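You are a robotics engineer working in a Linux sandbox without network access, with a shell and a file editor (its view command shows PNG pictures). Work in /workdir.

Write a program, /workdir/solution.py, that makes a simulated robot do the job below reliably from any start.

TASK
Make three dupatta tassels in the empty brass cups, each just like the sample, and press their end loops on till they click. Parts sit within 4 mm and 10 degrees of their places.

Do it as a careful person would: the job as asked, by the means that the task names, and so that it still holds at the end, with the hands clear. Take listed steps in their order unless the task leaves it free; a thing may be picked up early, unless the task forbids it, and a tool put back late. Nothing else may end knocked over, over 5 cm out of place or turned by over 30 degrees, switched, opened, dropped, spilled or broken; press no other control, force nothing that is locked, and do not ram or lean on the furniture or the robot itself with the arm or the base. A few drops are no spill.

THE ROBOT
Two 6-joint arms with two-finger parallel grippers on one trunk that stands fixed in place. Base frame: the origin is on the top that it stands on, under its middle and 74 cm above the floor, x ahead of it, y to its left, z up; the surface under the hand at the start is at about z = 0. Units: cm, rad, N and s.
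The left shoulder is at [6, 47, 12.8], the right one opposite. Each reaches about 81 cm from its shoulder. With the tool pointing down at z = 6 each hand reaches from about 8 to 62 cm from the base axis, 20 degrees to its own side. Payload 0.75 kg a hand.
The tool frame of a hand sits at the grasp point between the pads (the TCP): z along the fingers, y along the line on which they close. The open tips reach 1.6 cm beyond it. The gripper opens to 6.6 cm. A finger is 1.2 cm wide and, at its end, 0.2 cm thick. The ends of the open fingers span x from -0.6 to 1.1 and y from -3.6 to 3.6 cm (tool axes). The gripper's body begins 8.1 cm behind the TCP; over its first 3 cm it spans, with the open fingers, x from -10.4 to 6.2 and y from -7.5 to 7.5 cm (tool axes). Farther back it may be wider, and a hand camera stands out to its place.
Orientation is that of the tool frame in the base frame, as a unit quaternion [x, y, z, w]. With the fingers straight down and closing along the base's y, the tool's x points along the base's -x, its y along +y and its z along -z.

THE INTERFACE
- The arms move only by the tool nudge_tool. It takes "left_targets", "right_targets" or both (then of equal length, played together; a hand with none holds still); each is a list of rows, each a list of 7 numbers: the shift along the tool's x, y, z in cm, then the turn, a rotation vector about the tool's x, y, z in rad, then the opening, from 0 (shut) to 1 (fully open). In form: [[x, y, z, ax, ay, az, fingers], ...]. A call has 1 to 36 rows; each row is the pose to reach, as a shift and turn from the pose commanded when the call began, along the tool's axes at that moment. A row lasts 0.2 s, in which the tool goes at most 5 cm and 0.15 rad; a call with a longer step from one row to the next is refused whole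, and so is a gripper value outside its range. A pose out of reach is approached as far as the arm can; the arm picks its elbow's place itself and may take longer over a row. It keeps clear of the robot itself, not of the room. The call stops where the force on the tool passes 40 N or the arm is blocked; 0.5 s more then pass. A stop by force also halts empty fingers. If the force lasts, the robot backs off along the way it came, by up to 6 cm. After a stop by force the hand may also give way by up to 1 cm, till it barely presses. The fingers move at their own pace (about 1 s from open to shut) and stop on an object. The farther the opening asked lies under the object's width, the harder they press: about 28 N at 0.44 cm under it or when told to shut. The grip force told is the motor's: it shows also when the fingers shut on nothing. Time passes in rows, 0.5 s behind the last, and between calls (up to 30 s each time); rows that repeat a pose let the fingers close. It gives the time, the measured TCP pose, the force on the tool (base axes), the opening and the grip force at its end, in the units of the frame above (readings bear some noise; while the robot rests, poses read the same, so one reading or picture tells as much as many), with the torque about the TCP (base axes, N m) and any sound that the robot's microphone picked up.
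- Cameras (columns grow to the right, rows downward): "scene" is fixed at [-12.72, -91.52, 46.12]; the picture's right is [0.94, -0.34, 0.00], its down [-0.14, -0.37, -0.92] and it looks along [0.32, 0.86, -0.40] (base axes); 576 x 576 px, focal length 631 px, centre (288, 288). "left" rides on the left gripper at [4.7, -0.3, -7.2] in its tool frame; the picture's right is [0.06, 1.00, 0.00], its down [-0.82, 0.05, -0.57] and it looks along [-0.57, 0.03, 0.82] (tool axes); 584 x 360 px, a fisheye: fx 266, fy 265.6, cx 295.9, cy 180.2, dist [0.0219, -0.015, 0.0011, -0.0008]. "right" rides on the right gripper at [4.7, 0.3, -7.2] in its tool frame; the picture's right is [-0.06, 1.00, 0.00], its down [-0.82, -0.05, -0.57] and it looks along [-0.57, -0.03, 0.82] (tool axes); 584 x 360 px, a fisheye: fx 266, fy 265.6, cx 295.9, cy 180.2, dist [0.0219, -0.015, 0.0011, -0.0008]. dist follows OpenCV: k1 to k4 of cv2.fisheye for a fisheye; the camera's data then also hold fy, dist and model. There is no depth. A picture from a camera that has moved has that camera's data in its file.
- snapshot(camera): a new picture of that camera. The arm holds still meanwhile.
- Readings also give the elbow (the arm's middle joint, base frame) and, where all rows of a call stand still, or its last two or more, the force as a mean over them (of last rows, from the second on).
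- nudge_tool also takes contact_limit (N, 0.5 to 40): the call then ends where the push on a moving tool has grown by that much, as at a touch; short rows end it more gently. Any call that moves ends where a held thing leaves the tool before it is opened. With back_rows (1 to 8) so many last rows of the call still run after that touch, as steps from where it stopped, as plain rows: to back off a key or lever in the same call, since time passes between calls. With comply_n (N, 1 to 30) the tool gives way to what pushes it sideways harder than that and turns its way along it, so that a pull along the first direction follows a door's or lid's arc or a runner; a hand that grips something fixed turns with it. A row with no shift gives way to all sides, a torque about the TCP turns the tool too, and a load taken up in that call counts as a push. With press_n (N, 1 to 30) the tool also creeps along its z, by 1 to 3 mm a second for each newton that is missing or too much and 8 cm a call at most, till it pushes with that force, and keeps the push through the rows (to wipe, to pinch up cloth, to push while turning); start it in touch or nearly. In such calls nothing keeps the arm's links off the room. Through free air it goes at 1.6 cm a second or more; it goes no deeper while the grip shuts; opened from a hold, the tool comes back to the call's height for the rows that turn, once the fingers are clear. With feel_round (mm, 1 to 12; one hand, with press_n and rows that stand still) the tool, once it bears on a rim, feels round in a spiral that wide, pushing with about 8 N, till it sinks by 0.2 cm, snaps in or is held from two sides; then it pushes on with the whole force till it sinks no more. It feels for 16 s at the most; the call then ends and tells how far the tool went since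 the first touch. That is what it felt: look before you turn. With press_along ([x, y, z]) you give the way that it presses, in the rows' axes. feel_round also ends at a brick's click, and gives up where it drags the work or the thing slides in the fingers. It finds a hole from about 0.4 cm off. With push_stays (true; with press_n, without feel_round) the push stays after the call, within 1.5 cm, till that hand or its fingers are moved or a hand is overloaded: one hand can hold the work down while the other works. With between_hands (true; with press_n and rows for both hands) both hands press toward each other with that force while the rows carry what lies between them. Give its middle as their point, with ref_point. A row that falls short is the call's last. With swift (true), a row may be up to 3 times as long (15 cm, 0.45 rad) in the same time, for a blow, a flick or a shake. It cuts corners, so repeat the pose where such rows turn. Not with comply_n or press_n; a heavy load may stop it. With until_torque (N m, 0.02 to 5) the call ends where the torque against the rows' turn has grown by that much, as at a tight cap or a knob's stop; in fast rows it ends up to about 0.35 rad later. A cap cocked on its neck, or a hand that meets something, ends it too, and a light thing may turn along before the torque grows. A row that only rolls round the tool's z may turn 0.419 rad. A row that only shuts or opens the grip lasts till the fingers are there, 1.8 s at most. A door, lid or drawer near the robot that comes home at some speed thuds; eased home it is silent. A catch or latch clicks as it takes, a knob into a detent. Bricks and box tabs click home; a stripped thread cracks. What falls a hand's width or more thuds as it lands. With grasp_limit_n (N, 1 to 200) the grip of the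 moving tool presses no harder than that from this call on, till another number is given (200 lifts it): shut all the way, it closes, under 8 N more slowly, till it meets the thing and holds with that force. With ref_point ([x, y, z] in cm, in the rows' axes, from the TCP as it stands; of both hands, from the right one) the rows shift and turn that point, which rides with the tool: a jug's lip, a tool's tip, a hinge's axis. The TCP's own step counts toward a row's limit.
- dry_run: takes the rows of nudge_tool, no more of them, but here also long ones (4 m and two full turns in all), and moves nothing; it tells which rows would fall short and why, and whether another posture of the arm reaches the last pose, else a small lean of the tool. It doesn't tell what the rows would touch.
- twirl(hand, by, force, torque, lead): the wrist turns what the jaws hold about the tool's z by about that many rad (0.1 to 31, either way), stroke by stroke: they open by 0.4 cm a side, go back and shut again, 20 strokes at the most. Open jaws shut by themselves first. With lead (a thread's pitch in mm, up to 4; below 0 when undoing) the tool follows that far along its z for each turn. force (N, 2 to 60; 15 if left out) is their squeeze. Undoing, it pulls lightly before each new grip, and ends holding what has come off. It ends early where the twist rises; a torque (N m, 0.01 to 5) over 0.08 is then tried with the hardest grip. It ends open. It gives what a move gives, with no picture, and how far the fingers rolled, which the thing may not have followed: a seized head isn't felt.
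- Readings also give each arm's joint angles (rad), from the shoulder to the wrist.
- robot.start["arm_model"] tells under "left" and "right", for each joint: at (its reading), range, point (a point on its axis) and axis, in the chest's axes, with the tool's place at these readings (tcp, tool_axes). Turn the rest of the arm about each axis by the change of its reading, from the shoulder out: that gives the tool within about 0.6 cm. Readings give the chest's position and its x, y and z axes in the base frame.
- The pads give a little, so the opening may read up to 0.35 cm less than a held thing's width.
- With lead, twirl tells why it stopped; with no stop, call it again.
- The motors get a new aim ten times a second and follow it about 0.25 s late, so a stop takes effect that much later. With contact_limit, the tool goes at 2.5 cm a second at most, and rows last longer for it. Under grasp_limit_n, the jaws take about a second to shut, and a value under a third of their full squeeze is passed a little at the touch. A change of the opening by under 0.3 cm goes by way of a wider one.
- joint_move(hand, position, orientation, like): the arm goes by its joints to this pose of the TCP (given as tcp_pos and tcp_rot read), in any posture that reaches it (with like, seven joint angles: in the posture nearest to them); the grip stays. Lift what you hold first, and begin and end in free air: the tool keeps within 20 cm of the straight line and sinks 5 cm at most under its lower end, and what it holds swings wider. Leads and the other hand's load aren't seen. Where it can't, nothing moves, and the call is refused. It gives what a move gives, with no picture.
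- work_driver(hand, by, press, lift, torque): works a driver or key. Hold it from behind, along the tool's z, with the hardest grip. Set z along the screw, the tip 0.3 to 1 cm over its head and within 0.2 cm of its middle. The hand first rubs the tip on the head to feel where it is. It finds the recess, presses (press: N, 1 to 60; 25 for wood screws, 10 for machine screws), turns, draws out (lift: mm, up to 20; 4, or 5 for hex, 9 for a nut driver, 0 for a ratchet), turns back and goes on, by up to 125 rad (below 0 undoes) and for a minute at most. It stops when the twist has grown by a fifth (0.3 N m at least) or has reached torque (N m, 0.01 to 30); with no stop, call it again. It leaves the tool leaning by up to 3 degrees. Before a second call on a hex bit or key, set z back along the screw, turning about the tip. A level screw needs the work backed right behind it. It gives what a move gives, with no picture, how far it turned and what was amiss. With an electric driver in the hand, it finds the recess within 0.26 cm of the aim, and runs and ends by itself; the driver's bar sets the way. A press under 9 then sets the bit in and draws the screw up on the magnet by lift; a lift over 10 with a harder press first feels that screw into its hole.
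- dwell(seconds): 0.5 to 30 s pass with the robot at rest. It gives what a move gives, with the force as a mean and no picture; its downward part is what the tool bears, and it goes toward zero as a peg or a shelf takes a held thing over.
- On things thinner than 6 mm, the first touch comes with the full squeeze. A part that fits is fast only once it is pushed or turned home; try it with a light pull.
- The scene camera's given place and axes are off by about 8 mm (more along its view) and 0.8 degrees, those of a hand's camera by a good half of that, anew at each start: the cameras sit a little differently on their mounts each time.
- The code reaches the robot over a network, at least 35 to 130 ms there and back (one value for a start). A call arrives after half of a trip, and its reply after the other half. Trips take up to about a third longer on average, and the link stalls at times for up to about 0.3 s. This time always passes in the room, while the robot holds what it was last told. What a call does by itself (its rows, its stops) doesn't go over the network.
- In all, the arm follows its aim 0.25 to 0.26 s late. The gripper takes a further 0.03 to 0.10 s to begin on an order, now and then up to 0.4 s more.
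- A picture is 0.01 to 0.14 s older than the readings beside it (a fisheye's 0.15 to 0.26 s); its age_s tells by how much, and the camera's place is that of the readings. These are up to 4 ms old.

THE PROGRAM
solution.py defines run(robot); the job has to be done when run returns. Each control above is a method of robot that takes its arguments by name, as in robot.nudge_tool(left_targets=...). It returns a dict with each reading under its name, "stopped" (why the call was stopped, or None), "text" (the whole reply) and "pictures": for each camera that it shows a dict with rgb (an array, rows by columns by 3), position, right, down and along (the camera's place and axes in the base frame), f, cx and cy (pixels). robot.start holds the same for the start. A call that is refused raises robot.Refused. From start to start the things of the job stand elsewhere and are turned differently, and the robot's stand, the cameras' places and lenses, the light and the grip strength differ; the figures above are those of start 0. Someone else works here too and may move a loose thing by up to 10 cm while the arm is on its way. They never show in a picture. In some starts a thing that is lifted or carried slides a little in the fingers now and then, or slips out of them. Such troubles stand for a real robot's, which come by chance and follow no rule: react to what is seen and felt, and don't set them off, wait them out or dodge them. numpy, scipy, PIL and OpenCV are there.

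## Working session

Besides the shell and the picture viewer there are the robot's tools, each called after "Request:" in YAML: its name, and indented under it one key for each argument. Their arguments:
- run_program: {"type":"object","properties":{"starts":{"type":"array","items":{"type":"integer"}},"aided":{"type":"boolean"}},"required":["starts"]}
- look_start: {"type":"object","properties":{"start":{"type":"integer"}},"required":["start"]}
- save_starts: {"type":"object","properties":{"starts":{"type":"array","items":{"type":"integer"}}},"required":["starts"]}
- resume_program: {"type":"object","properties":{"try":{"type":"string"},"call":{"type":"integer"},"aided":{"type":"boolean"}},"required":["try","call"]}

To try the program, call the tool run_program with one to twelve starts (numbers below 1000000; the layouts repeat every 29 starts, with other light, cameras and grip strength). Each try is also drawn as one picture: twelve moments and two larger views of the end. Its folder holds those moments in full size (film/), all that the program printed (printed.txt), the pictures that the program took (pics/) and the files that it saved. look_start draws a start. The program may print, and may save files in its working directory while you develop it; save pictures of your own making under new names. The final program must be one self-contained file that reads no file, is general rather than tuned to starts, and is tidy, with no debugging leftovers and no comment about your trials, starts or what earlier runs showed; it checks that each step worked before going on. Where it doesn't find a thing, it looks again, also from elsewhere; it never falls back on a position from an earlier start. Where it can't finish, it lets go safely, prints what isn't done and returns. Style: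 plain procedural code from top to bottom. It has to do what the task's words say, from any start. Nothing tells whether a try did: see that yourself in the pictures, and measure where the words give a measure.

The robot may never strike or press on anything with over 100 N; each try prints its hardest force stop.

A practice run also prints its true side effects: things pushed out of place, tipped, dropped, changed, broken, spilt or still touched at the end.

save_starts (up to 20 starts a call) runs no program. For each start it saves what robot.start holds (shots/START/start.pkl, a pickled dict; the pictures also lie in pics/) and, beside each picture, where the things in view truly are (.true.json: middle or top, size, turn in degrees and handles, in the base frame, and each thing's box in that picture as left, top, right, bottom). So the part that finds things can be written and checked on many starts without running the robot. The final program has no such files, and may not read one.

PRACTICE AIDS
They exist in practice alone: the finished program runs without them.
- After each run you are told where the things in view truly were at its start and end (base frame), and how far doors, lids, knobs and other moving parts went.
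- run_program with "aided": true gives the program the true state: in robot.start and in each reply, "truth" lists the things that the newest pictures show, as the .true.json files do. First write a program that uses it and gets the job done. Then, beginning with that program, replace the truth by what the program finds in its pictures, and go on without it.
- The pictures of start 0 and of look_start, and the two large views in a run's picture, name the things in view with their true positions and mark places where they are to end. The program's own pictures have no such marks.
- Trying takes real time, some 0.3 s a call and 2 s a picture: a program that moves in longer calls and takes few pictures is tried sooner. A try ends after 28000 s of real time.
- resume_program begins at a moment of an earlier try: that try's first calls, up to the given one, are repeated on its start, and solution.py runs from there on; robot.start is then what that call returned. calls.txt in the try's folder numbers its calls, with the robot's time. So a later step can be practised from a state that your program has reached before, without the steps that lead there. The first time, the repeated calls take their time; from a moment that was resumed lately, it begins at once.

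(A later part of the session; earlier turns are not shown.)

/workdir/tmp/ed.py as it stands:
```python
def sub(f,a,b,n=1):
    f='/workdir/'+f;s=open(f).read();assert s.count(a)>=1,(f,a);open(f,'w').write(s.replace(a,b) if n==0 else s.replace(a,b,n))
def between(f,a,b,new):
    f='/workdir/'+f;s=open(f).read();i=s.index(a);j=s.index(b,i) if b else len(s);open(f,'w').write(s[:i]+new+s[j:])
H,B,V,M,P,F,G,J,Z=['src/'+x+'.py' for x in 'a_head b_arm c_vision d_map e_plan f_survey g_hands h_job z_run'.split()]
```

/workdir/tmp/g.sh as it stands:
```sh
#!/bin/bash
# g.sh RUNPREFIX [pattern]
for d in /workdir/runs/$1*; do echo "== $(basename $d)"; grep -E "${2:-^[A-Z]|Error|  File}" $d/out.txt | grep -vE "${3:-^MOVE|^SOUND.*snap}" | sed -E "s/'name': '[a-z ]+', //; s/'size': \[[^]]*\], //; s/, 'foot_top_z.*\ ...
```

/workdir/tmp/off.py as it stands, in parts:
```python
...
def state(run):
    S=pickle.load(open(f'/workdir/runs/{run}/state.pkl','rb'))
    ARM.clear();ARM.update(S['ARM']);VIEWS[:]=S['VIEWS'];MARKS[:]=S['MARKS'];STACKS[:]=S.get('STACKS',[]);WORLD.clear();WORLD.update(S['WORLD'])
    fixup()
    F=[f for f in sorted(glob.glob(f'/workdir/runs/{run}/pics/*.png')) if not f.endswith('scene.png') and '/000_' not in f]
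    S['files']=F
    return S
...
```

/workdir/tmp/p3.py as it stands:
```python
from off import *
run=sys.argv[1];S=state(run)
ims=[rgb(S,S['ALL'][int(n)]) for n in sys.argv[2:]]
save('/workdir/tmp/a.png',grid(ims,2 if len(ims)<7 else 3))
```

```bash
cd /workdir; cp -r src tmp/src_v6; W=210 tmp/g.sh 018_start3 '^[A-Z]|tip|entered|Error' '^SOUND.*snap' | head -150
```

```text
== 018_start3
MOVE tassel [19.8 34.34 0.8 ] to [27.67 2.66 1.8 ] left 18 rooms 2.0 3.9 headings [-57.53 -63.96] 70.4 call 52 pic 23
MOVE tassel [16.8 29.34 0.8 ] to [27.73 9.66 1.8 ] left 18 rooms 2.0 3.9 headings [-58.57 -59.81] 132.0 call 81 pic 29
MOVE tassel [13.82 24.39 0.8 ] to [27.78 16.65 1.8 ] left 18 rooms 2.9 3.9 headings [-70.91 -54.33] 163.3 call 108 pic 35
MOVE cap [41.96 3.88 -0.01] to [27.78 16.65 1.8 ] left 18 rooms 4.3 4.4 headings [-50.18 -54.33] 192.7 call 136 pic 41
 tip [-0.01 -0.04 12.9 ] guess [ 0.36 -0.47 12.9 ] 0.35 | T-tip [-0.27 0.39] tilt 0
 entered True [-0.03 0.03 -0.9 ] pin moved [-0.56 0.42 0. ] | T-e [ 0. -0.09 -0.3 ] tilt 41
TURNED cap 15 | T-e [ 0.1 -0.22 -0.29] tilt 41 call 161 pic 48
 tip [-0.01 -0.13 12.9 ] guess [ 0.17 -0.45 12.9 ] 0.35 | T-tip [-0.28 0.48] tilt 0
 tip [-0.01 -0.03 12.9 ] guess [ 0.12 -0.07 12.9 ] 0.35 | T-tip [-0.27 0.48] tilt 0
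 tip [ 1.08 -2.49 12.9 ] guess [ 2.28 -2.85 12.9 ] 0.35 | T-tip [-1.06 2.44] tilt 9
 entered True [ 0.11 0.07 -0.83] pin moved [0.06 0.61 0. ] | T-e [-0.34 0.54 0.23] tilt 35
TURNED cap 36 | T-e [-0.59 1. 0.39] tilt 35 call 208 pic 53
TURNED cap 15 | T-e [-0.44 0.79 0.04] tilt 2 call 210 pic 54
 tip [ 1.23 -1.65 12.9 ] guess [ 0. 0. 12.9] 0.0 | T-tip [-1.22 1.6 ] tilt 9
 entered True [-0.01 -0.08 -0.88] pin moved None | T-e [-0.98 0.72 0.38] tilt 16
TROUBLE the cap is not to be seen on its pin 292.8 call 228 pic 57
Setback: the cap is not to be seen on its pin
REVIEWED cap False call 233 pic 58
EXAMINED cap [20.83 16.75 0.92] ([20.9 , 16.83, 0.8 ]), [0., 0., 1.])) {'centre': [20.6, 17.2, 0.8], 'yaw': 73.0, 'tilt': 0} call 241 pic 62
MOVE cap [20.9 16.83 0. ] to [27.78 16.65 1.8 ] left 18 rooms 1.2 4.4 headings [-33.71 -54.33] 318.1 call 241 pic 62
TROUBLE a cap is not where it was 330.6 call 245 pic 64
Setback: a cap is not where it was
EXAMINED cap [12.31 17.35 0.8 ] ([12.29, 17.3 , 0.8 ]), [0., 0., 1.])) {'centre': [12.0, 17.6, 0.8], 'yaw': 69.0, 'tilt': 0} call 256 pic 68
MOVE cap [ 3.54 -12.75 -0.02] to [27.67 2.66 1.8 ] right 26 rooms 3.3 4.9 headings [124.11 96.43] 365.2 call 257 pic 68
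 tip [-0.01 0.01 12.9 ] guess [-0.09 0.17 12.9 ] 0.35 | T-tip [-0.16 0.33] tilt 0
 entered True [ 0.04 0.04 -1.07] pin moved [0.23 0.22 0. ] | T-e [-0.1 0.36 -0.03] tilt 0
MOVE cap [12.29 17.3 0. ] to [27.78 16.65 1.8 ] left 26 rooms 2.3 3.6 headings [-93.05 -24.33] 405.9 call 286 pic 75
 tip None guess [ 0.12 -0.54 12.9 ] 0.35 | T-tip [-0.4 -6.11] tilt 0
 entered True [-0.07 0.05 -0.93] pin moved [-0.35 0.47 0. ] | T-e [-0.24 0.34 -0.07] tilt 0
 tip None guess [ 0.54 -0.16 12.9 ] 0.35 | T-tip [-0.82 -6.49] tilt 0
 entered True [ 0.01 -0.01 -0.82] pin moved None | T-e [-0.23 0.42 -0.08] tilt 0
 tip None guess [ 0.46 -0.3 12.9 ] 0.35 | T-tip [-0.74 -6.35] tilt 0
 entered True [-0.15 0.02 -0.85] pin moved None | T-e [-0.22 0.35 -0.05] tilt 1
 tip None guess [ 0.56 -0.16 12.9 ] 0.35 | T-tip [-0.84 -6.49] tilt 0
 entered True [-0.07 -0.01 -0.93] pin moved None | T-e [-0.26 0.4 -0.07] tilt 0
 tip None guess [ 0.15 -0.54 12.9 ] 0.35 | T-tip [-0.43 -6.1 ] tilt 0
 entered True [ 0.02 -0.06 -0.92] pin moved [-0.34 0.23 0. ] | T-e [-0.28 0.39 -0.08] tilt 0
TROUBLE the cap is not to be seen on its pin 493.9 call 372 pic 90
Setback: the cap is not to be seen on its pin
REVIEWED cap True call 377 pic 91
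MOVE cap [ 37.21 -35.88 -0.04] to [27.73 9.66 1.8 ] right 26 rooms 1.1 0.9 headings [-40.39 69.02] 507.6 call 378 pic 91
 tip [-0.02 -0.15 12.9 ] guess [ 0.13 0.22 12.9 ] 0.35 | T-tip [-0.2 0.5] tilt 0
 entered True [-0.11 -0.03 -0.99] pin moved [0.01 0.11 0. ] | T-e [-0.14 0.55 -0.11] tilt 1
MOVE bead [50.57 6.63 -0. ] to [27.73 9.66 1.8 ] left 18 rooms 2.4 2.6 headings [-42.17 -59.81] 552.1 call 408 pic 98
 tip [-0.03 0.02 12.9 ] guess [ 0.09 0.14 12.9 ] 0.57 | T-tip [-0.09 0.42] tilt 0
 entered True [-0.09 -0.08 -0.98] pin moved [-0.18 0.09 0. ] | T-e [-0.3 0.49 0.03] tilt 2
MOVE bead [26.56 -5. 0.01] to [27.67 2.66 1.8 ] right 18 rooms 0.8 4.4 headings [63.91 66.43] 590.4 call 437 pic 105
TROUBLE a bead is not where it was 598.6 call 444 pic 108
Setback: a bead is not where it was
EXAMINED bead [26.54 -5. 1.15] ([26.55, -4.95, 1.15]), [0., 0., 1.])) {'centre': [26.5, -4.6, 1.2], 'yaw': 175.0, 'tilt': 0} call 457 pic 112
MOVE bead [26.55 -4.95 -0. ] to [27.67 2.66 1.8 ] right 18 rooms 0.8 4.4 headings [63.95 66.43] 623.6 call 457 pic 112
TROUBLE a bead is not where it was 633.1 call 465 pic 115
Setback: a bead is not where it was
EXAMINED bead [26.55 -5.08 1.15] ([26.58, -4.97, 1.15]), [0., 0., 1.])) {'centre': [26.5, -4.6, 1.2], 'yaw': 175.0, 'tilt': 0} call 474 pic 118
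MOVE bead [26.58 -4.97 -0. ] to [27.67 2.66 1.8 ] right 26 rooms 1.0 5.1 headings [78.91 96.43] 645.8 call 474 pic 118
 tip [ 0. -0.05 12.9 ] guess [-0.11 -0.31 12.9 ] 0.57 | T-tip [-0.17 0.39] tilt 0
 entered True [-0.03 0.01 -0.95] pin moved [-0.02 0.16 0. ] | T-e [-0.04 0.35 -0. ] tilt 0
MOVE bead [36.23 -3.59 -0.01] to [27.78 16.65 1.8 ] left 18 rooms 1.3 0.9 headings [-14.14 -84.33] 685.5 call 505 pic 125
TURNED bead 11 | T-e [ 0. 0.54 -0.05] tilt 13 call 517 pic 130
 tip [-0.47 2.54 12.9 ] guess [ 0.17 2.23 12.9 ] 0.57 | T-tip [ 0.28 -9.09] tilt 0
 entered True [-0.07 0.03 -1.02] pin moved [-0.2 2.18 0. ] | T-e [-0.33 0.42 -0.03] tilt 3
 tip [-0.56 2.5 12.9 ] guess [ 0.07 2.2 12.9 ] 0.57 | T-tip [ 0.38 -9.05] tilt 0
 entered True [ 0. 0.01 -1.01] pin moved [-0.16 2.24 0. ] | T-e [-0.32 0.38 -0.04] tilt 3
 tip [-0.51 2.61 12.9 ] guess [ 0.12 2.3 12.9 ] 0.57 | T-tip [ 0.33 -9.16] tilt 0
 entered True [ 0.03 -0.01 -0.86] pin moved [-0.29 2.22 0. ] | T-e [-0.27 0.39 0.01] tilt 3
 tip [-0.48 2.55 12.9 ] guess [ 0.17 2.24 12.9 ] 0.57 | T-tip [ 0.29 -9.1 ] tilt 0
 entered True [-0.04 0.02 -0.9 ] pin moved [-0.26 2.09 0. ] | T-e [-0.27 0.32 -0.05] tilt 3
 tip [-0.51 2.57 12.9 ] guess [ 0.11 2.24 12.9 ] 0.57 | T-tip [ 0.33 -9.12] tilt 0
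 entered True [-0.01 -0.01 -0.84] pin moved [-0.26 2.37 0. ] | T-e [-0.32 0.34 -0.01] tilt 3
 tip [-0.44 2.55 12.9 ] guess [ 0.22 2.22 12.9 ] 0.57 | T-tip [ 0.26 -9.1 ] tilt 0
 entered True [-0.01 -0.04 -0.95] pin moved [-0.22 1.99 0. ] | T-e [-0.26 0.38 -0. ] tilt 3
 tip [-0.47 2.47 12.9 ] guess [ 0.22 2.17 12.9 ] 0.57 | T-tip [ 0.29 -9.02] tilt 0
 entered True [-0.02 0.02 -0.87] pin moved [-0.2 2.17 0. ] | T-e [-0.29 0.38 -0.08] tilt 3
 tip [-0.5 2.54 12.9 ] guess [ 0.16 2.22 12.9 ] 0.57 | T-tip [ 0.32 -9.08] tilt 0
 entered True [-0.03 -0.05 -0.91] pin moved [-0.37 2.25 0. ] | T-e [-0.34 0.32 -0.04] tilt 3
TROUBLE the bead does not go onto the pin 810.8 call 625 pic 146
Setback: the bead does not go onto the pin
ASIDE bead [15. 9. 1.2] left lean 5 fingers [-0.03 -0.29 -0.96] call 627 pic 146
EXAMINED bead [15. 9. 1.15] ([15.27, 8.97, 1.15]), [0., 0., 1.])) {'centre': [15.1, 9.3, 1.2], 'yaw': -166.0, 'tilt': 0} call 636 pic 148
MOVE bead [15.27 8.97 0. ] to [27.78 16.65 1.8 ] left 10 rooms 1.5 1.5 headings [-106.3 -84.33] 824.8 call 636 pic 148
 tip [-0.95 1.81 12.9 ] guess [-0.24 1.78 12.9 ] 0.57 | T-tip [ 0.77 -8.36] tilt 0
 entered True [-0.03 0.02 -1.03] pin moved [-0.53 1.64 0. ] | T-e [-0.3 0.42 -0.02] tilt 1
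 tip [-0.95 1.83 12.9 ] guess [-0.3 1.83 12.9 ] 0.57 | T-tip [ 0.77 -8.38] tilt 0
 entered True [ 0.06 -0.01 -0.88] pin moved [-0.48 1.51 0. ] | T-e [-0.29 0.42 -0.07] tilt 1
 tip None guess [ 0. 0. 12.9] 0.0 | T-tip [-0.18 -6.55] tilt 0
 entered True [ 0.03 -0.03 -0.96] pin moved None | T-e [-0.29 0.38 0.01] tilt 1
TROUBLE the bead is not to be seen on its pin 879.8 call 690 pic 159
Setback: the bead is not to be seen on its pin
REVIEWED bead False call 695 pic 160
TROUBLE a bead is nowhere to be seen 972.6 call 750 pic 187
Setback: a bead is nowhere to be seen
REVIEWED bead False call 756 pic 188
TROUBLE a bead is nowhere to be seen 1075.5 call 811 pic 215
Setback: a bead is nowhere to be seen
REVIEWED bead False call 817 pic 216
TROUBLE a bead is nowhere to be seen 1178.4 call 872 pic 243
Setback: a bead is nowhere to be seen
REVIEWED bead False call 878 pic 244
TROUBLE a bead is nowhere to be seen 1281.8 call 933 pic 271
Setback: a bead is nowhere to be seen
MOVE pearl [ 7.4 -25.54 0.02] to [27.67 2.66 1.8 ] right 18 rooms 2.6 4.7 headings [86.27 66.43] 1285.6 call 936 pic 271
 tip [ 0.02 -0.16 12.9 ] guess [ 0.09 -0.24 12.9 ] 0.72 | T-tip [-0.09 0.5 ] tilt 0
 entered True [-0.02 -0.02 -0.98] pin moved [0. 0.01 0. ] | T-e [-0.16 0.43 -0.02] tilt 0
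MOVE pearl [20.96 8.71 0.01] to [27.73 9.66 1.8 ] left 18 rooms 1.2 3.7 headings [-53.66 -59.81] 1325.8 call 966 pic 278
 tip [ 0.01 -0.05 12.9 ] guess [-0.05 0.02 12.9 ] 0.72 | T-tip [-0.23 0.5 ] tilt 0
 entered True [-0.01 0.04 -1.01] pin moved [-0.03 0.04 0. ] | T-e [-0.21 0.33 0.01] tilt 0
MOVE loop [ 25.41 -38.02 -0. ] to [27.67 2.66 1.8 ] right 18 rooms 2.4 5.5 headings [19.13 81.43] 1365.1 call 998 pic 286
TURNED loop 12 | T-e [-0.16 0.18 -0.12] tilt 0 call 1011 pic 291
TURNED loop 24 | T-e [-0.07 0.94 -0.03] tilt 11 call 1013 pic 292
TROUBLE the loop has turned too far in the fingers 1384.4 call 1013 pic 292
Setback: the loop has turned too far in the fingers
ASIDE loop [15. -3. 0.65] right lean 0 fingers [ 0.01 0.1 -1. ] call 1015 pic 292
EXAMINED loop [15. -3. 0.65] ([15.08, -3.07, 0.65]), [0., 0., 1.])) {'centre': [15.0, -2.7, 1.3], 'yaw': -90.0, 'tilt': 0} call 1029 pic 296
MOVE loop [15.05 -3.01 0. ] to [27.73 9.66 1.8 ] left 18 rooms 1.8 4.5 headings [-53.78 -59.81] 1429.5 call 1032 pic 297
 tip [-0.03 0.01 12.9 ] guess [-0.05 0.04 12.9 ] 0.72 | T-tip [-0.2 0.33] tilt 0
 entered True [-0. 0.1 -0.48] pin moved [-0.01 0.08 0. ] | T-e [-0.19 0.33 -0.12] tilt 0
MOVE loop [ 18.26 -20.01 0.4 ] to [27.67 2.66 1.8 ] right 18 rooms 1.3 5.1 headings [49.47 66.43] 1465.9 call 1060 pic 305
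TROUBLE a loop is not where it was 1474.7 call 1068 pic 308
Setback: a loop is not where it was
EXAMINED loop [ 18.2 -20.06 1.05] None {'centre': [18.3, -19.6, 1.7], 'yaw': -99.0, 'tilt': 0} call 1079 pic 312
EXAMINED loop [12.68 18.74 0.62] None {'centre': [27.5, 10.0, 15.2], 'yaw': -91.0, 'tilt': 0} call 1090 pic 317
EXAMINED loop [26.53 17.11 2.29] None {'centre': [27.5, 10.0, 15.2], 'yaw': -91.0, 'tilt': 0} call 1104 pic 323
EXAMINED loop [37.39 13.39 0.65] None {'centre': [27.5, 10.0, 15.2], 'yaw': -91.0, 'tilt': 0} call 1112 pic 327
EXAMINED loop [ 48.92 -12.74 0.69] None {'centre': [35.4, -28.0, 1.7], 'yaw': -169.0, 'tilt': 0} call 1140 pic 340
EXAMINED loop [ 67.04 -16.18 0.62] None {'centre': [35.4, -28.0, 1.7], 'yaw': -169.0, 'tilt': 0} call 1143 pic 341
EXAMINED loop [ 64.67 -17.05 0.62] None {'centre': [35.4, -28.0, 1.7], 'yaw': -169.0, 'tilt': 0} call 1143 pic 341
EXAMINED loop [ 62.02 -16.66 0.62] None {'centre': [35.4, -28.0, 1.7], 'yaw': -169.0, 'tilt': 0} call 1145 pic 342
EXAMINED loop [ 54.55 -13.04 0.62] None {'centre': [35.4, -28.0, 1.7], 'yaw': -169.0, 'tilt': 0} call 1161 pic 350
TROUBLE a loop is nowhere to be seen 1707.6 call 1161 pic 350
Setback: a loop is nowhere to be seen
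MOVE loop [ 35.28 -28.57 0.4 ] to [27.67 2.66 1.8 ] right 26 rooms 0.4 5.5 headings [-0.27 81.43] 1718.3 call 1166 pic 351
 tip [-0.04 -0.15 12.9 ] guess [ 0.09 -0.22 12.9 ] 0.72 | T-tip [-0.12 0.59] tilt 0
 entered True [-0.01 -0.05 -0.49] pin moved [-0.04 -0.01 0. ] | T-e [-0.12 0.45 -0.11] tilt 1
DONE [5, 5, 2]
END t 1752.0 calls 1193 pics 358 cpu 281
```

```bash
cd /workdir/tmp; rm -f a.png; python3 p3.py 018_start3 46 47 48 50 51 52 53 55 56; sed -n '/^MOVE cap \[41.96/,/^REVIEWED/p' ../runs/018_start3/out.txt | cut -c1-200 | head -150
```

```text
MOVE cap [41.96  3.88 -0.01] to [27.78 16.65  1.8 ] left 18 rooms 4.3 4.4 headings [-50.18 -54.33] 192.7 call 136 pic 41
travel left 18 2.7 3
   sight cap (1.0, 1.0, 0.008, array([ 0.16, -0.71, -0.45], dtype=float32))
  located [0.01 0.07 0.01] | T-e [-0.26  0.46 -0.  ] tilt 0
   sight cap (0.92, 1.0, 0.011, array([ 0.18, -0.7 , -0.52], dtype=float32))
  located [-0.01  0.02  0.  ] | T-e [-0.26  0.43 -0.  ] tilt 0
   sink [-0.13  0.06 -0.03] 0
   sight cap (0.9, 1.0, 0.012, array([ 0.18, -0.71, -0.67], dtype=float32))
  located [-0.03 -0.01 -0.  ] | T-e [-0.22  0.44  0.  ] tilt 0
  gripped 2.53 25.1 off [-0.11  0.03 -0.01] moved [ 0.01 -0.   -0.01]
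  grasp | T-e [-0.2   0.46  0.01] tilt 0
  load [-0.01  0.01 -0.01] lean [ 1.16 -1.16 -0.35] match 0.81 width 2.53 | T-e [-0.19  0.45  0.06] tilt 0
travel left 16 1.7 2
  load [ 0.   -0.01  0.  ] lean [ 1.8  -1.23 -0.54] match 0.83 width 2.53 | T-e [-0.25  0.39 -0.02] tilt 0
   sight tassel (0.94, 0.42, -0.002, array([ 0.92,  0.27, -1.07], dtype=float32))
  located [-0.08  0.    0.  ] | T-e [-0.41  0.52 -0.05] tilt 0
  tip [-0.01 -0.04 12.9 ] guess [ 0.36 -0.47 12.9 ] 0.35 | T-tip [-0.27  0.39] tilt 0
   sink [0.07 0.11 0.54] 0.02
   sink [ 0.02  0.07 -0.01] 0
   centre [-0.03 -0.02 -0.07]
  hover [-0.03 -0.02 -0.07] | T-e [-0.29  0.36 -0.03] tilt 0
   sink [ 0.14 -0.02  0.93] 0.05
   sink [-0.02 -0.2   0.86] 0.22
   sink [ 0.06 -0.    0.58] 0.14
   sink [-0.03  0.15  0.19] 0
   sink [-0.03  0.03 -0.  ] 0
   sight tassel (0.82, 0.42, 0.005, array([ 0.87,  0.24, -1.14], dtype=float32))
  located [-0.2   0.15  0.  ] | T-e [-0.41  0.57  0.05] tilt 3
  entered True [-0.03  0.03 -0.9 ] pin moved [-0.56  0.42  0.  ] | T-e [ 0.   -0.09 -0.3 ] tilt 41
  MISSED [-0.03  0.03 -0.9 ] | T-e [ 0.   -0.09 -0.3 ] tilt 41
travel left 1 1.8 2
  load [-0.01 -0.03 -0.  ] lean [14.98  2.12 -2.71] match 0.45 width 2.38 | T-e [ 0.   -0.03 -0.32] tilt 41
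TURNED cap 15 | T-e [ 0.1  -0.22 -0.29] tilt 41 call 161 pic 48
  refit 1.3 2.6 0.0
travel left 7 1.8 3
  LOAD NOT SEEN 0.4426229508196721 | T-e [ 0.01  0.06 -0.4 ] tilt 56
   sight tassel (0.85, 0.5, -0.013, array([ 0.9 ,  0.29, -1.1 ], dtype=float32))
  located [ 0.13 -0.14  0.  ] | T-e [-0.34  0.51 -0.05] tilt 0
  tip [-0.01 -0.13 12.9 ] guess [ 0.17 -0.45 12.9 ] 0.35 | T-tip [-0.28  0.48] tilt 0
   sink [-0.07  0.03  0.57] 0.03
   sink [-0.07 -0.11  0.17] 0
   sink [ 0.09  0.06 -0.05] 0
   centre [ 0.02 -0.02 -0.09]
  hover [ 0.02 -0.02 -0.09] | T-e [-0.04  0.05 -0.41] tilt 56
   sink [-0.01 -0.01  0.83] 0
   sink [ 0.04 -0.04  0.63] 0.05
   sink [ 0.08 -0.09  0.6 ] 0.27
   sink [-0.02  0.04  0.35] 0.21
   sink [ 0.05 -0.05  0.33] 0.39
   sink [ 0.09 -0.02  0.33] 0.57
  MISSED [ 0.09 -0.02 -0.57] | T-e [-0.1   0.14 -0.13] tilt 42
  refit 1.3 2.6 0.0
travel left 1 1.7 2
  LOAD NOT SEEN 0.3333333333333333 | T-e [-0.05  0.18 -0.09] tilt 42
   sight tassel (0.9, 0.5, -0.014, array([ 0.88,  0.28, -1.1 ], dtype=float32))
  located [-0.02  0.14  0.  ] | T-e [-0.33  0.48 -0.05] tilt 0
  tip [-0.01 -0.03 12.9 ] guess [ 0.12 -0.07 12.9 ] 0.35 | T-tip [-0.27  0.48] tilt 0
   sink [ 0.01 -0.06  0.59] 0.08
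   sink [-0.13  0.02  0.26] 0.04
   sink [-0.09  0.02 -0.03] 0.01
   centre [-0.06 -0.03 -0.16]
   centre [ 0.2   0.09 -0.17]
   centre [-0.06 -0.12 -0.34]
   centre [ 0.01 -0.03 -0.41]
  hover [ 0.01 -0.03 -0.41] | T-e [-0.08  0.17 -0.09] tilt 42
   sink [-0.04 -0.09  0.62] 0.08
   sink [ 0.04 -0.04  0.41] 0.11
   sink [ 0.15 -0.03  0.33] 0.26
   sink [ 0.03 -0.16  0.3 ] 0.42
   sink [0.04 0.   0.2 ] 0.49
  MISSED [-0.08  0.16 -0.7 ] | T-e [-0.1   0.13 -0.  ] tilt 36
  refit 1.3 2.6 0.0
travel left 1 1.8 2
  load [-0.49  0.03  0.19] lean [ 1.07 -3.23 -0.07] match 0.57 width 2.37 | T-e [-0.02  0.17  0.08] tilt 35
   sight tassel (0.89, 0.45, 0.041, array([ 0.9 ,  0.29, -1.17], dtype=float32))
  located [ 0.76 -0.98  0.  ] | T-e [-0.79  0.96  2.15] tilt 9
  tip [ 1.08 -2.49 12.9 ] guess [ 2.28 -2.85 12.9 ] 0.35 | T-tip [-1.06  2.44] tilt 9
   sink [ 0.06 -0.01  0.37] 0.03
   sink [-0.06 -0.04  0.08] 0.04
   centre [-0.05 -0.05  0.04]
   centre [-0.04 -0.05  0.01]
   centre [-0.06 -0.03 -0.28]
   centre [-0.    0.01 -0.27]
  hover [-0.    0.01 -0.27] | T-e [-0.34  0.61  0.17] tilt 35
   sink [0.03 0.   0.62] 0
   sink [ 0.06 -0.02  0.5 ] 0.13
   sink [-0.01  0.11  0.14] 0
   sink [0.11 0.07 0.07] 0.07
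   sight tassel (0.74, 0.48, 0.034, array([ 0.9 ,  0.28, -1.23], dtype=float32))
  located [0.02 0.22 0.  ] | T-e [-0.81  0.74  2.15] tilt 9
  entered True [ 0.11  0.07 -0.83] pin moved [0.06 0.61 0.  ] | T-e [-0.34  0.54  0.23] tilt 35
  MISSED [ 0.22 -0.09 -0.83] | T-e [-0.34  0.54  0.23] tilt 35
  refit 1.4 3.1 0.0
travel left 2 1.7 2
  load [ 0.08 -0.    0.02] lean [-33.66  -2.72  12.97] match 0.78 width 2.37 | T-e [-0.34  0.59  0.23] tilt 35
TURNED cap 36 | T-e [-0.59  1.    0.39] tilt 35 call 208 pic 53
  refit 1.3 3.6 15.000000000000002
travel left 16 1.7 4
  load [-0.06  0.38  0.56] lean [ -4.95 -12.85   6.95] match 0.82 width 2.37 | T-e [-0.47  0.58  0.01] tilt 2
TURNED cap 15 | T-e [-0.44  0.79  0.04] tilt 2 call 210 pic 54
  refit 1.4 4.6 -14.999999999999996
travel left 22 1.7 4
  load [-0.01  0.01 -0.  ] lean [ 2.37  3.19 -3.41] match 0.85 width 2.37 | T-e [-0.92  0.76  0.42] tilt 17
   sight tassel None
   sight tassel None
   sight tassel None
   sight tassel None
   sight tassel None
   sight tassel None
   sight tassel None
  tip [ 1.23 -1.65 12.9 ] guess [ 0.   0.  12.9] 0.0 | T-tip [-1.22  1.6 ] tilt 9
   sink [ 0.01 -0.02  0.39] 0
   sink [-0.07 -0.01  0.14] 0.05
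   centre [-0.06 -0.03  0.06]
   centre [ 0.04  0.04 -0.06]
  hover [ 0.04  0.04 -0.06] | T-e [-0.93  0.8   0.36] tilt 17
   sink [-0.02  0.09  0.9 ] 0.01
   sink [-0.04 -0.07  0.7 ] 0.06
   sink [-0.   -0.03  0.47] 0.07
   sink [0.05 0.08 0.21] 0.04
   sink [-0.01 -0.08  0.02] 0.06
   sight tassel (0.42, 0.3, -0.038, array([ 0.72,  0.14, -1.26], dtype=float32))
   sight tassel (0.42, 0.3, -0.049, array([ 0.72,  0.14, -1.26], dtype=float32))
   sight tassel (0.42, 0.3, -0.028, array([ 0.72,  0.15, -1.26], dtype=float32))
   sight tassel (0.42, 0.3, -0.016, array([ 0.72,  0.15, -1.26], dtype=float32))
   sight tassel (0.41, 0.42, 0.072, array([ 0.72,  0.12, -1.28], dtype=float32))
   sight tassel (0.41, 0.42, 0.055, array([ 0.74,  0.13, -1.26], dtype=float32))
   sight tassel (0.38, 0.32, -0.057, array([ 0.72,  0.14, -1.26], dtype=float32))
  entered True [-0.01 -0.08 -0.88] pin moved None | T-e [-0.98  0.72  0.38] tilt 16
   sink [-0.09  0.02  0.06] 0
  seated [-0.09  0.02  0.11] | T-e [-0.99  0.74  0.39] tilt 17
   sight cap (0.18, 1.0, 0.038, array([ 0.01, -0.02,  0.12], dtype=float32))
   sight cap (0.18, 1.0, 0.026, array([ 0.01, -0.02,  0.13], dtype=float32))
   sight cap (0.12, 1.0, 0.068, array([ 0.01, -0.01,  0.12], dtype=float32))
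   sight cap (0.18, 1.0, 0.061, array([ 0.01, -0.02,  0.12], dtype=float32))
   sight cap (0.15, 1.0, 0.026, array([ 0.01, -0.02, -0.  ], dtype=float32))
   sight cap (0.18, 1.0, 0.007, array([ 0.01, -0.02,  0.11], dtype=float32))
   sight cap (0.18, 1.0, -0.01, array([ 0.01, -0.02,  0.11], dtype=float32))
TROUBLE the cap is not to be seen on its pin 292.8 call 228 pic 57
Setback: the cap is not to be seen on its pin
travel left 11 3.7 2
   sight cap (0.1, 1.0, 0.003, array([ 0.27, -0.17, -0.95], dtype=float32))
   sight cap (0.2, 1.0, 0.025, array([ 0.51,  0.06, -1.13], dtype=float32))
   sight cap (0.1, 1.0, 0.005, array([ 0.79,  0.19, -1.1 ], dtype=float32))
   sight cap (0.08, 1.0, 0.015, array([ 0.82,  0.21, -1.09], dtype=float32))
   sight cap (0.08, 1.0, 0.034, array([ 0.27, -0.15, -0.98], dtype=float32))
   sight cap (0.08, 1.0, 0.002, array([ 0.27, -0.17, -0.95], dtype=float32))
   sight cap (0.08, 1.0, 0.007, array([ 0.37, -0.11, -1.06], dtype=float32))
REVIEWED cap False call 233 pic 58
```

View /workdir/tmp/a.png

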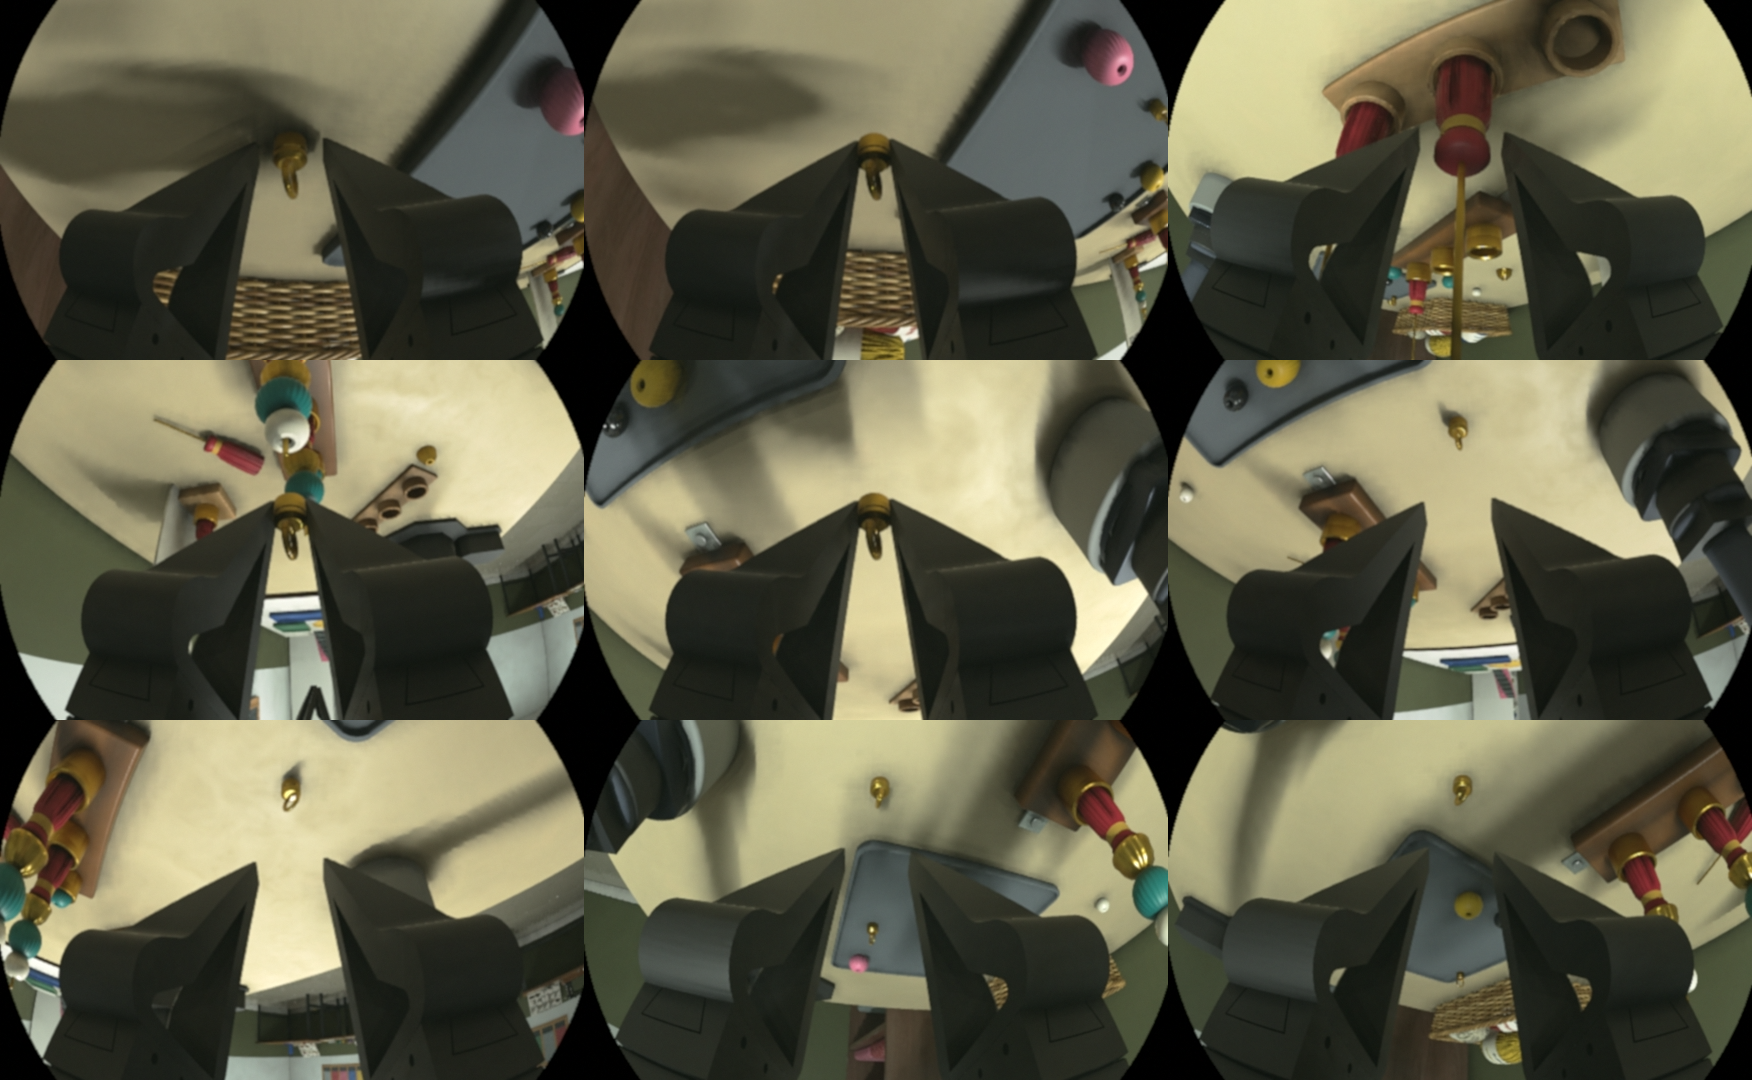

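```bash
cd /workdir/tmp; ls ../runs/018_start3/pics | head -5; python3 - <<'E'
from ed import *
sub('tmp/off.py',"sorted(glob.glob(f'/workdir/runs/{run}/pics/*.png'))","sorted(glob.glob(f'/workdir/runs/{run}/pics/*.png'),key=lambda f:int(os.path.basename(f).split('_')[0]))")
E
rm -f a.png; python3 p3.py 018_start3 45 46 47 49 50 51 52 55 56
```

```text
000_left.json
000_left.png
000_right.json
000_right.png
000_scene.json
```

View /workdir/tmp/a.png

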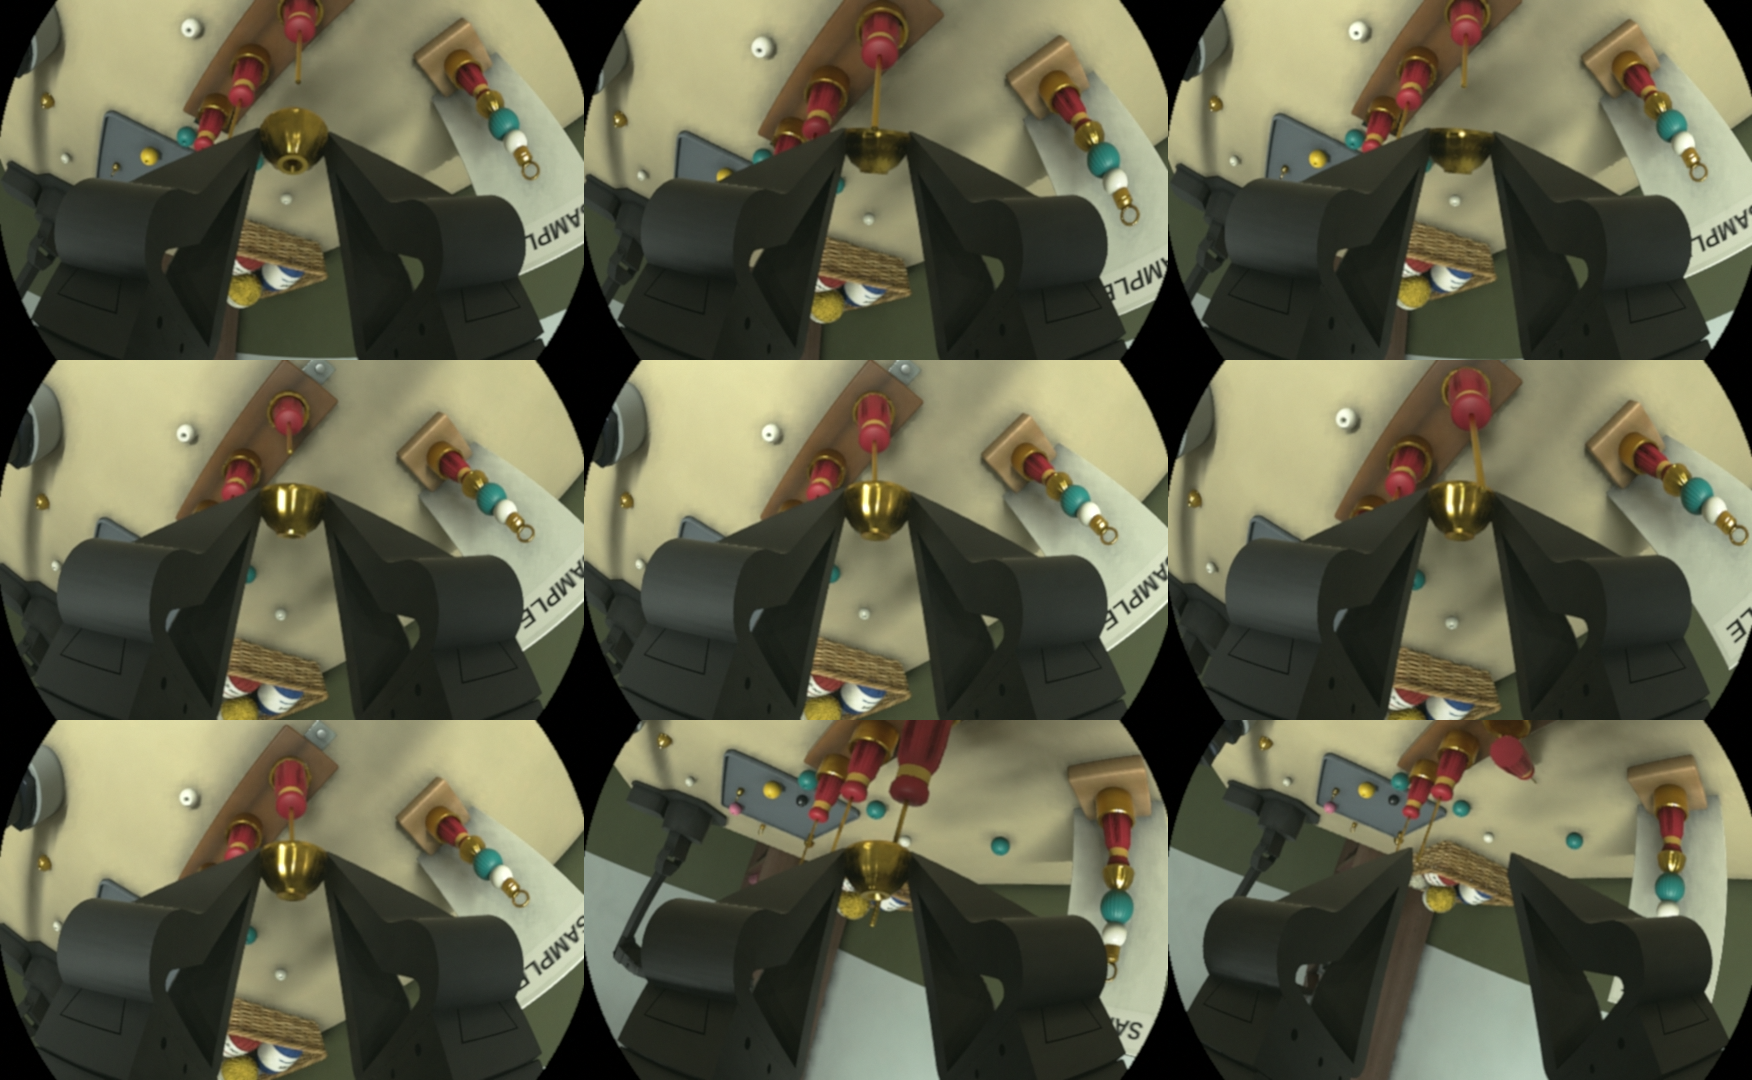

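```bash
cd /workdir/tmp; cat q9.py; cat t6.py
```

```text
import re,glob,sys,numpy as np
np.set_printoptions(suppress=True,precision=2,linewidth=200)
def vec(s): return np.array([float(x) for x in s.split()])
R=[]
for f in sorted(glob.glob(f'/workdir/runs/{sys.argv[1]}*/out.txt')):
    kind=None;tip=None
    for l in open(f):
        if l.startswith('MOVE'):
            kind=l.split()[1];hd=np.radians(vec(re.search(r'headings \[(.*?)\]',l).group(1))[1]);first=True
        if l.startswith('  tip') and 'T-tip' in l:
            m=re.match(r'  tip (None|\[.*?\]) guess \[(.*?)\] ([\d.]+) \| T-tip \[(.*?)\]',l)
            g=vec(m.group(2))[:2];tip=(None if m.group(1)=='None' else vec(m.group(1)[1:-1])[:2],g,float(m.group(3)),vec(m.group(4)))
        if l.startswith('  hover') and tip and first and 'T-e' in l:
            first=False;te=vec(re.search(r'T-e \[(.*?)\]',l).group(1))[:2]
            t,g,sh,tt=tip;true=(g if t is None else t)+tt-te
            A=np.array([[np.cos(hd),np.sin(hd)],[-np.sin(hd),np.cos(hd)]])
            R.append((kind,A@(t-true) if t is not None else np.full(2,np.nan),A@(g*sh-true) if sh else np.full(2,np.nan),A@(-true),f[14:25]));tip=None
for k in('cap','bead','pearl','loop'):
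    print(k,sum(r[0]==k for r in R))
    for i,n in((1,'tip'),(2,'part'),(3,'cup')):
        X=np.array([r[i] for r in R if r[0]==k]);print('  ',n,'none',np.isnan(X[:,0]).sum(),'mean',np.nanmean(X,0),'sd',np.nanstd(X,0),'max',np.nanmax(abs(X),0))
for r in R:
    if np.nanmax(abs(np.r_[r[1],r[2],0]))>.27: print(r)
# dry test of planning on a logged survey with an ideal robot
exec(open('off.py').read())
import traceback
CALLS=[];ALL=[]
def note(*a):
    if a[0]=='travel':
        if a[3]<.5: print(*a)
    elif a[0]=='MOVE':
        if min(a[8],a[9])<.6: print(*a[:10])
    else: print(*a)
def checkpoint(): pass
np.set_printoptions(suppress=True,precision=1,linewidth=200,legacy='1.25')
def drive(hand,goals,*a,**k): ARM[hand]['q']=goals[-1];WORLD['time']+=.2*len(goals)
def pick(hand,mark,load,heading):
    ARM[hand]['width']=opening(mark['kind'])
    travel(hand,*stand_off(*carrying(load,mark['foot'],heading)));mark['there']=False
    ARM[hand]['q']=solve(hand,*carrying(load,mark['foot']+3.5*UP,heading));ARM[hand]['load']=load;load['ring']=mark.get('ring',0)-heading;ARM[hand]['width']=HOLD[mark['kind']][2]
def put(hand,foot,rise,heading):
    load=ARM[hand]['load'];travel(hand,*carrying(load,foot+rise*UP,heading))
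    ARM[hand]['q']=solve(hand,*stand_off(*carrying(load,foot,heading)));ARM[hand]['load']=None;return new_mark(load['kind'],foot,foot[2])
def approach(hand,mark,tilt,heading): mark['ring']=np.radians(min([t for t in T if t['name']=='end loop'],key=lambda t:length(np.array(t['centre'])-mark['foot']))['yaw'])
def put_down(hand,foot,heading): return put(hand,foot,3.5,heading)
def thread(hand,stack,heading): k=ARM[hand]['load']['kind'];stack['parts'].append(put(hand,seat_of(stack,k),rise_over(k),heading))
seat_tassel=thread
def free_hands(): WORLD['shaken']=False
def search(kind): print('SEARCH',kind)
for s in sys.argv[1:]:
    T,g=calibrated(s);STACKS.clear();WORLD['time']=0;print('=====',s)
    gather(VIEWS,.8);map_table()
    for h in HANDS: ARM[h].update(q=solve(h,*post(h,*HOME)),load=None)
    t=time.time()
    try: work()
    except Exception: traceback.print_exc(limit=-2)
    print('cpu',time.time()-t,[len(s['parts']) for s in STACKS])
```

```bash
cd /workdir/tmp; cat > q10.py <<'E'
exec(open('q9.py').read().split("for k in('cap'")[0])
for k in('cap','bead','pearl','loop'):
    X=np.array([[r[1],r[2],r[3]] for r in R if r[0]==k and not np.isnan(r[1][0]) and not np.isnan(r[2][0])])
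    X=X[abs(X).max((1,2))<1.5]
    print(k,len(X))
    for n,E in(('tip',X[:,0]),('part',X[:,1]),('cup',X[:,2]),('median',np.median(X,1)),('mean',X.mean(1)),('tip+med',(X[:,0]+np.median(X,1))/2)):
        print('   %8s'%n,'mean',E.mean(0),'rms',np.sqrt((E**2).mean(0)),'max',abs(E).max(0),'max norm',np.linalg.norm(E,axis=1).max().round(2))
E
python3 q10.py '01[0678]'
```

```text
cap 41
        tip mean [-0.03  0.  ] rms [0.08 0.04] max [0.21 0.12] max norm 0.22
       part mean [0.11 0.01] rms [0.14 0.05] max [0.25 0.11] max norm 0.25
        cup mean [0.   0.01] rms [0.1  0.07] max [0.22 0.15] max norm 0.22
     median mean [0.02 0.01] rms [0.09 0.05] max [0.21 0.11] max norm 0.21
       mean mean [0.03 0.01] rms [0.08 0.05] max [0.17 0.1 ] max norm 0.17
    tip+med mean [-0.01  0.01] rms [0.08 0.04] max [0.21 0.11] max norm 0.22
bead 36
        tip mean [-0.   -0.01] rms [0.08 0.06] max [0.18 0.11] max norm 0.2
       part mean [-0.03 -0.01] rms [0.07 0.05] max [0.23 0.12] max norm 0.23
        cup mean [ 0.03 -0.01] rms [0.09 0.06] max [0.24 0.18] max norm 0.24
     median mean [-0.   -0.01] rms [0.07 0.05] max [0.18 0.12] max norm 0.19
       mean mean [-0.   -0.01] rms [0.07 0.05] max [0.18 0.13] max norm 0.19
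    tip+med mean [-0.   -0.01] rms [0.07 0.05] max [0.18 0.11] max norm 0.2
pearl 31
        tip mean [-0.02 -0.02] rms [0.11 0.08] max [0.35 0.16] max norm 0.38
       part mean [0.01 0.01] rms [0.08 0.06] max [0.28 0.1 ] max norm 0.29
        cup mean [0.05 0.  ] rms [0.11 0.08] max [0.41 0.23] max norm 0.41
     median mean [ 0.01 -0.  ] rms [0.08 0.06] max [0.28 0.15] max norm 0.29
       mean mean [ 0.01 -0.  ] rms [0.08 0.06] max [0.31 0.16] max norm 0.32
    tip+med mean [-0.01 -0.01] rms [0.08 0.06] max [0.26 0.15] max norm 0.27
loop 27
        tip mean [-0.05  0.04] rms [0.19 0.08] max [0.58 0.25] max norm 0.63
       part mean [-0.05  0.  ] rms [0.12 0.08] max [0.36 0.18] max norm 0.36
        cup mean [-0.02  0.02] rms [0.11 0.08] max [0.34 0.16] max norm 0.34
     median mean [-0.05  0.02] rms [0.11 0.08] max [0.36 0.16] max norm 0.36
       mean mean [-0.04  0.02] rms [0.12 0.07] max [0.39 0.14] max norm 0.4
    tip+med mean [-0.05  0.03] rms [0.14 0.07] max [0.42 0.15] max norm 0.42
```

```bash
cd /workdir/tmp; python3 q9.py '01[0678]' | grep -E '^[a-z]|tip'; rm -f a.png; python3 p3.py 018_start3 106 107 114 305 306 307 309 310 311; sed -n '/^MOVE bead \[26.56/,/^TROUBLE/p;/^MOVE loop \[ 18.26/,/^EXAMINED/p' ../runs/018_start3/out.txt | cut -c1-200 | head -150
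```

```text
cap 44
   tip none 1 mean [-0.04  0.01] sd [0.08 0.05] max [0.29 0.12]
bead 39
   tip none 0 mean [-0.48 -0.01] sd [2.02 0.08] max [9.5  0.34]
pearl 31
   tip none 0 mean [-0.02 -0.02] sd [0.11 0.07] max [0.35 0.16]
loop 28
   tip none 0 mean [-0.06  0.04] sd [0.18 0.07] max [0.58 0.25]
MOVE bead [26.56 -5.    0.01] to [27.67  2.66  1.8 ] right 18 rooms 0.8 4.4 headings [63.91 66.43] 590.4 call 437 pic 105
travel right 24 6.8 2
   sight bead (0.8, 1.0, -0.046, array([-0.82,  0.16, -0.41], dtype=float32))
  located [-0.08 -0.02 -0.01] | T-e [0.02 0.42 0.05] tilt 0
   sight bead (0.86, 1.0, 0.005, array([-0.55,  0.08, -0.99], dtype=float32))
  located [ 0.02 -0.    0.  ] | T-e [-0.    0.42  0.05] tilt 0
   sink [ 0.01 -0.05  0.01] 0
   sight bead (0.51, 1.0, 0.005, array([-0.48,  0.07, -1.26], dtype=float32))
TROUBLE a bead is not where it was 598.6 call 444 pic 108
MOVE loop [ 18.26 -20.01   0.4 ] to [27.67  2.66  1.8 ] right 18 rooms 1.3 5.1 headings [49.47 66.43] 1465.9 call 1060 pic 305
travel right 8 6.5 2
   sight loop (0.96, 0.57, -0.02, array([ 0.05, -0.36, -1.08], dtype=float32))
  located [0.02 0.04 0.  ] | T-e [ 0.02  0.37 -0.  ] tilt 0
   sight loop (0.9, 0.6, 0.013, array([ 0.03, -0.36, -1.26], dtype=float32))
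  located [ 0.02  0.01 -0.  ] | T-e [ 0.    0.36 -0.  ] tilt 0
  ring [-107.43 -100.91] {'name': 'end loop', 'centre': [18.3, -19.6, 1.7], 'size': [1.4, 1.3, 2.6], 'yaw': -99.0, 'tilt': 0, 'foot_top_z': [0.4, 3.0]}
   sink [0.09 0.01 0.15] 0.04
   sink [-0.02  0.04  0.01] 0.04
   sight loop (0.38, 0.62, 0.107, array([ 0.04, -0.34, -1.48], dtype=float32))
TROUBLE a loop is not where it was 1474.7 call 1068 pic 308
Setback: a loop is not where it was
travel right 17 5.1 2
  candidates loop [(0.46, array([ 18.2 , -20.06,   1.05]))]
travel right 17 7.0 2
travel right 25 6.5 2
travel right 49 5.4 2
  rest 0.55 3
EXAMINED loop [ 18.2  -20.06   1.05] None {'name': 'end loop', 'centre': [18.3, -19.6, 1.7], 'size': [1.4, 1.3, 2.6], 'yaw': -99.0, 'tilt': 0, 'foot_top_z': [0.4, 3.0]} call 1079 pic 312
```

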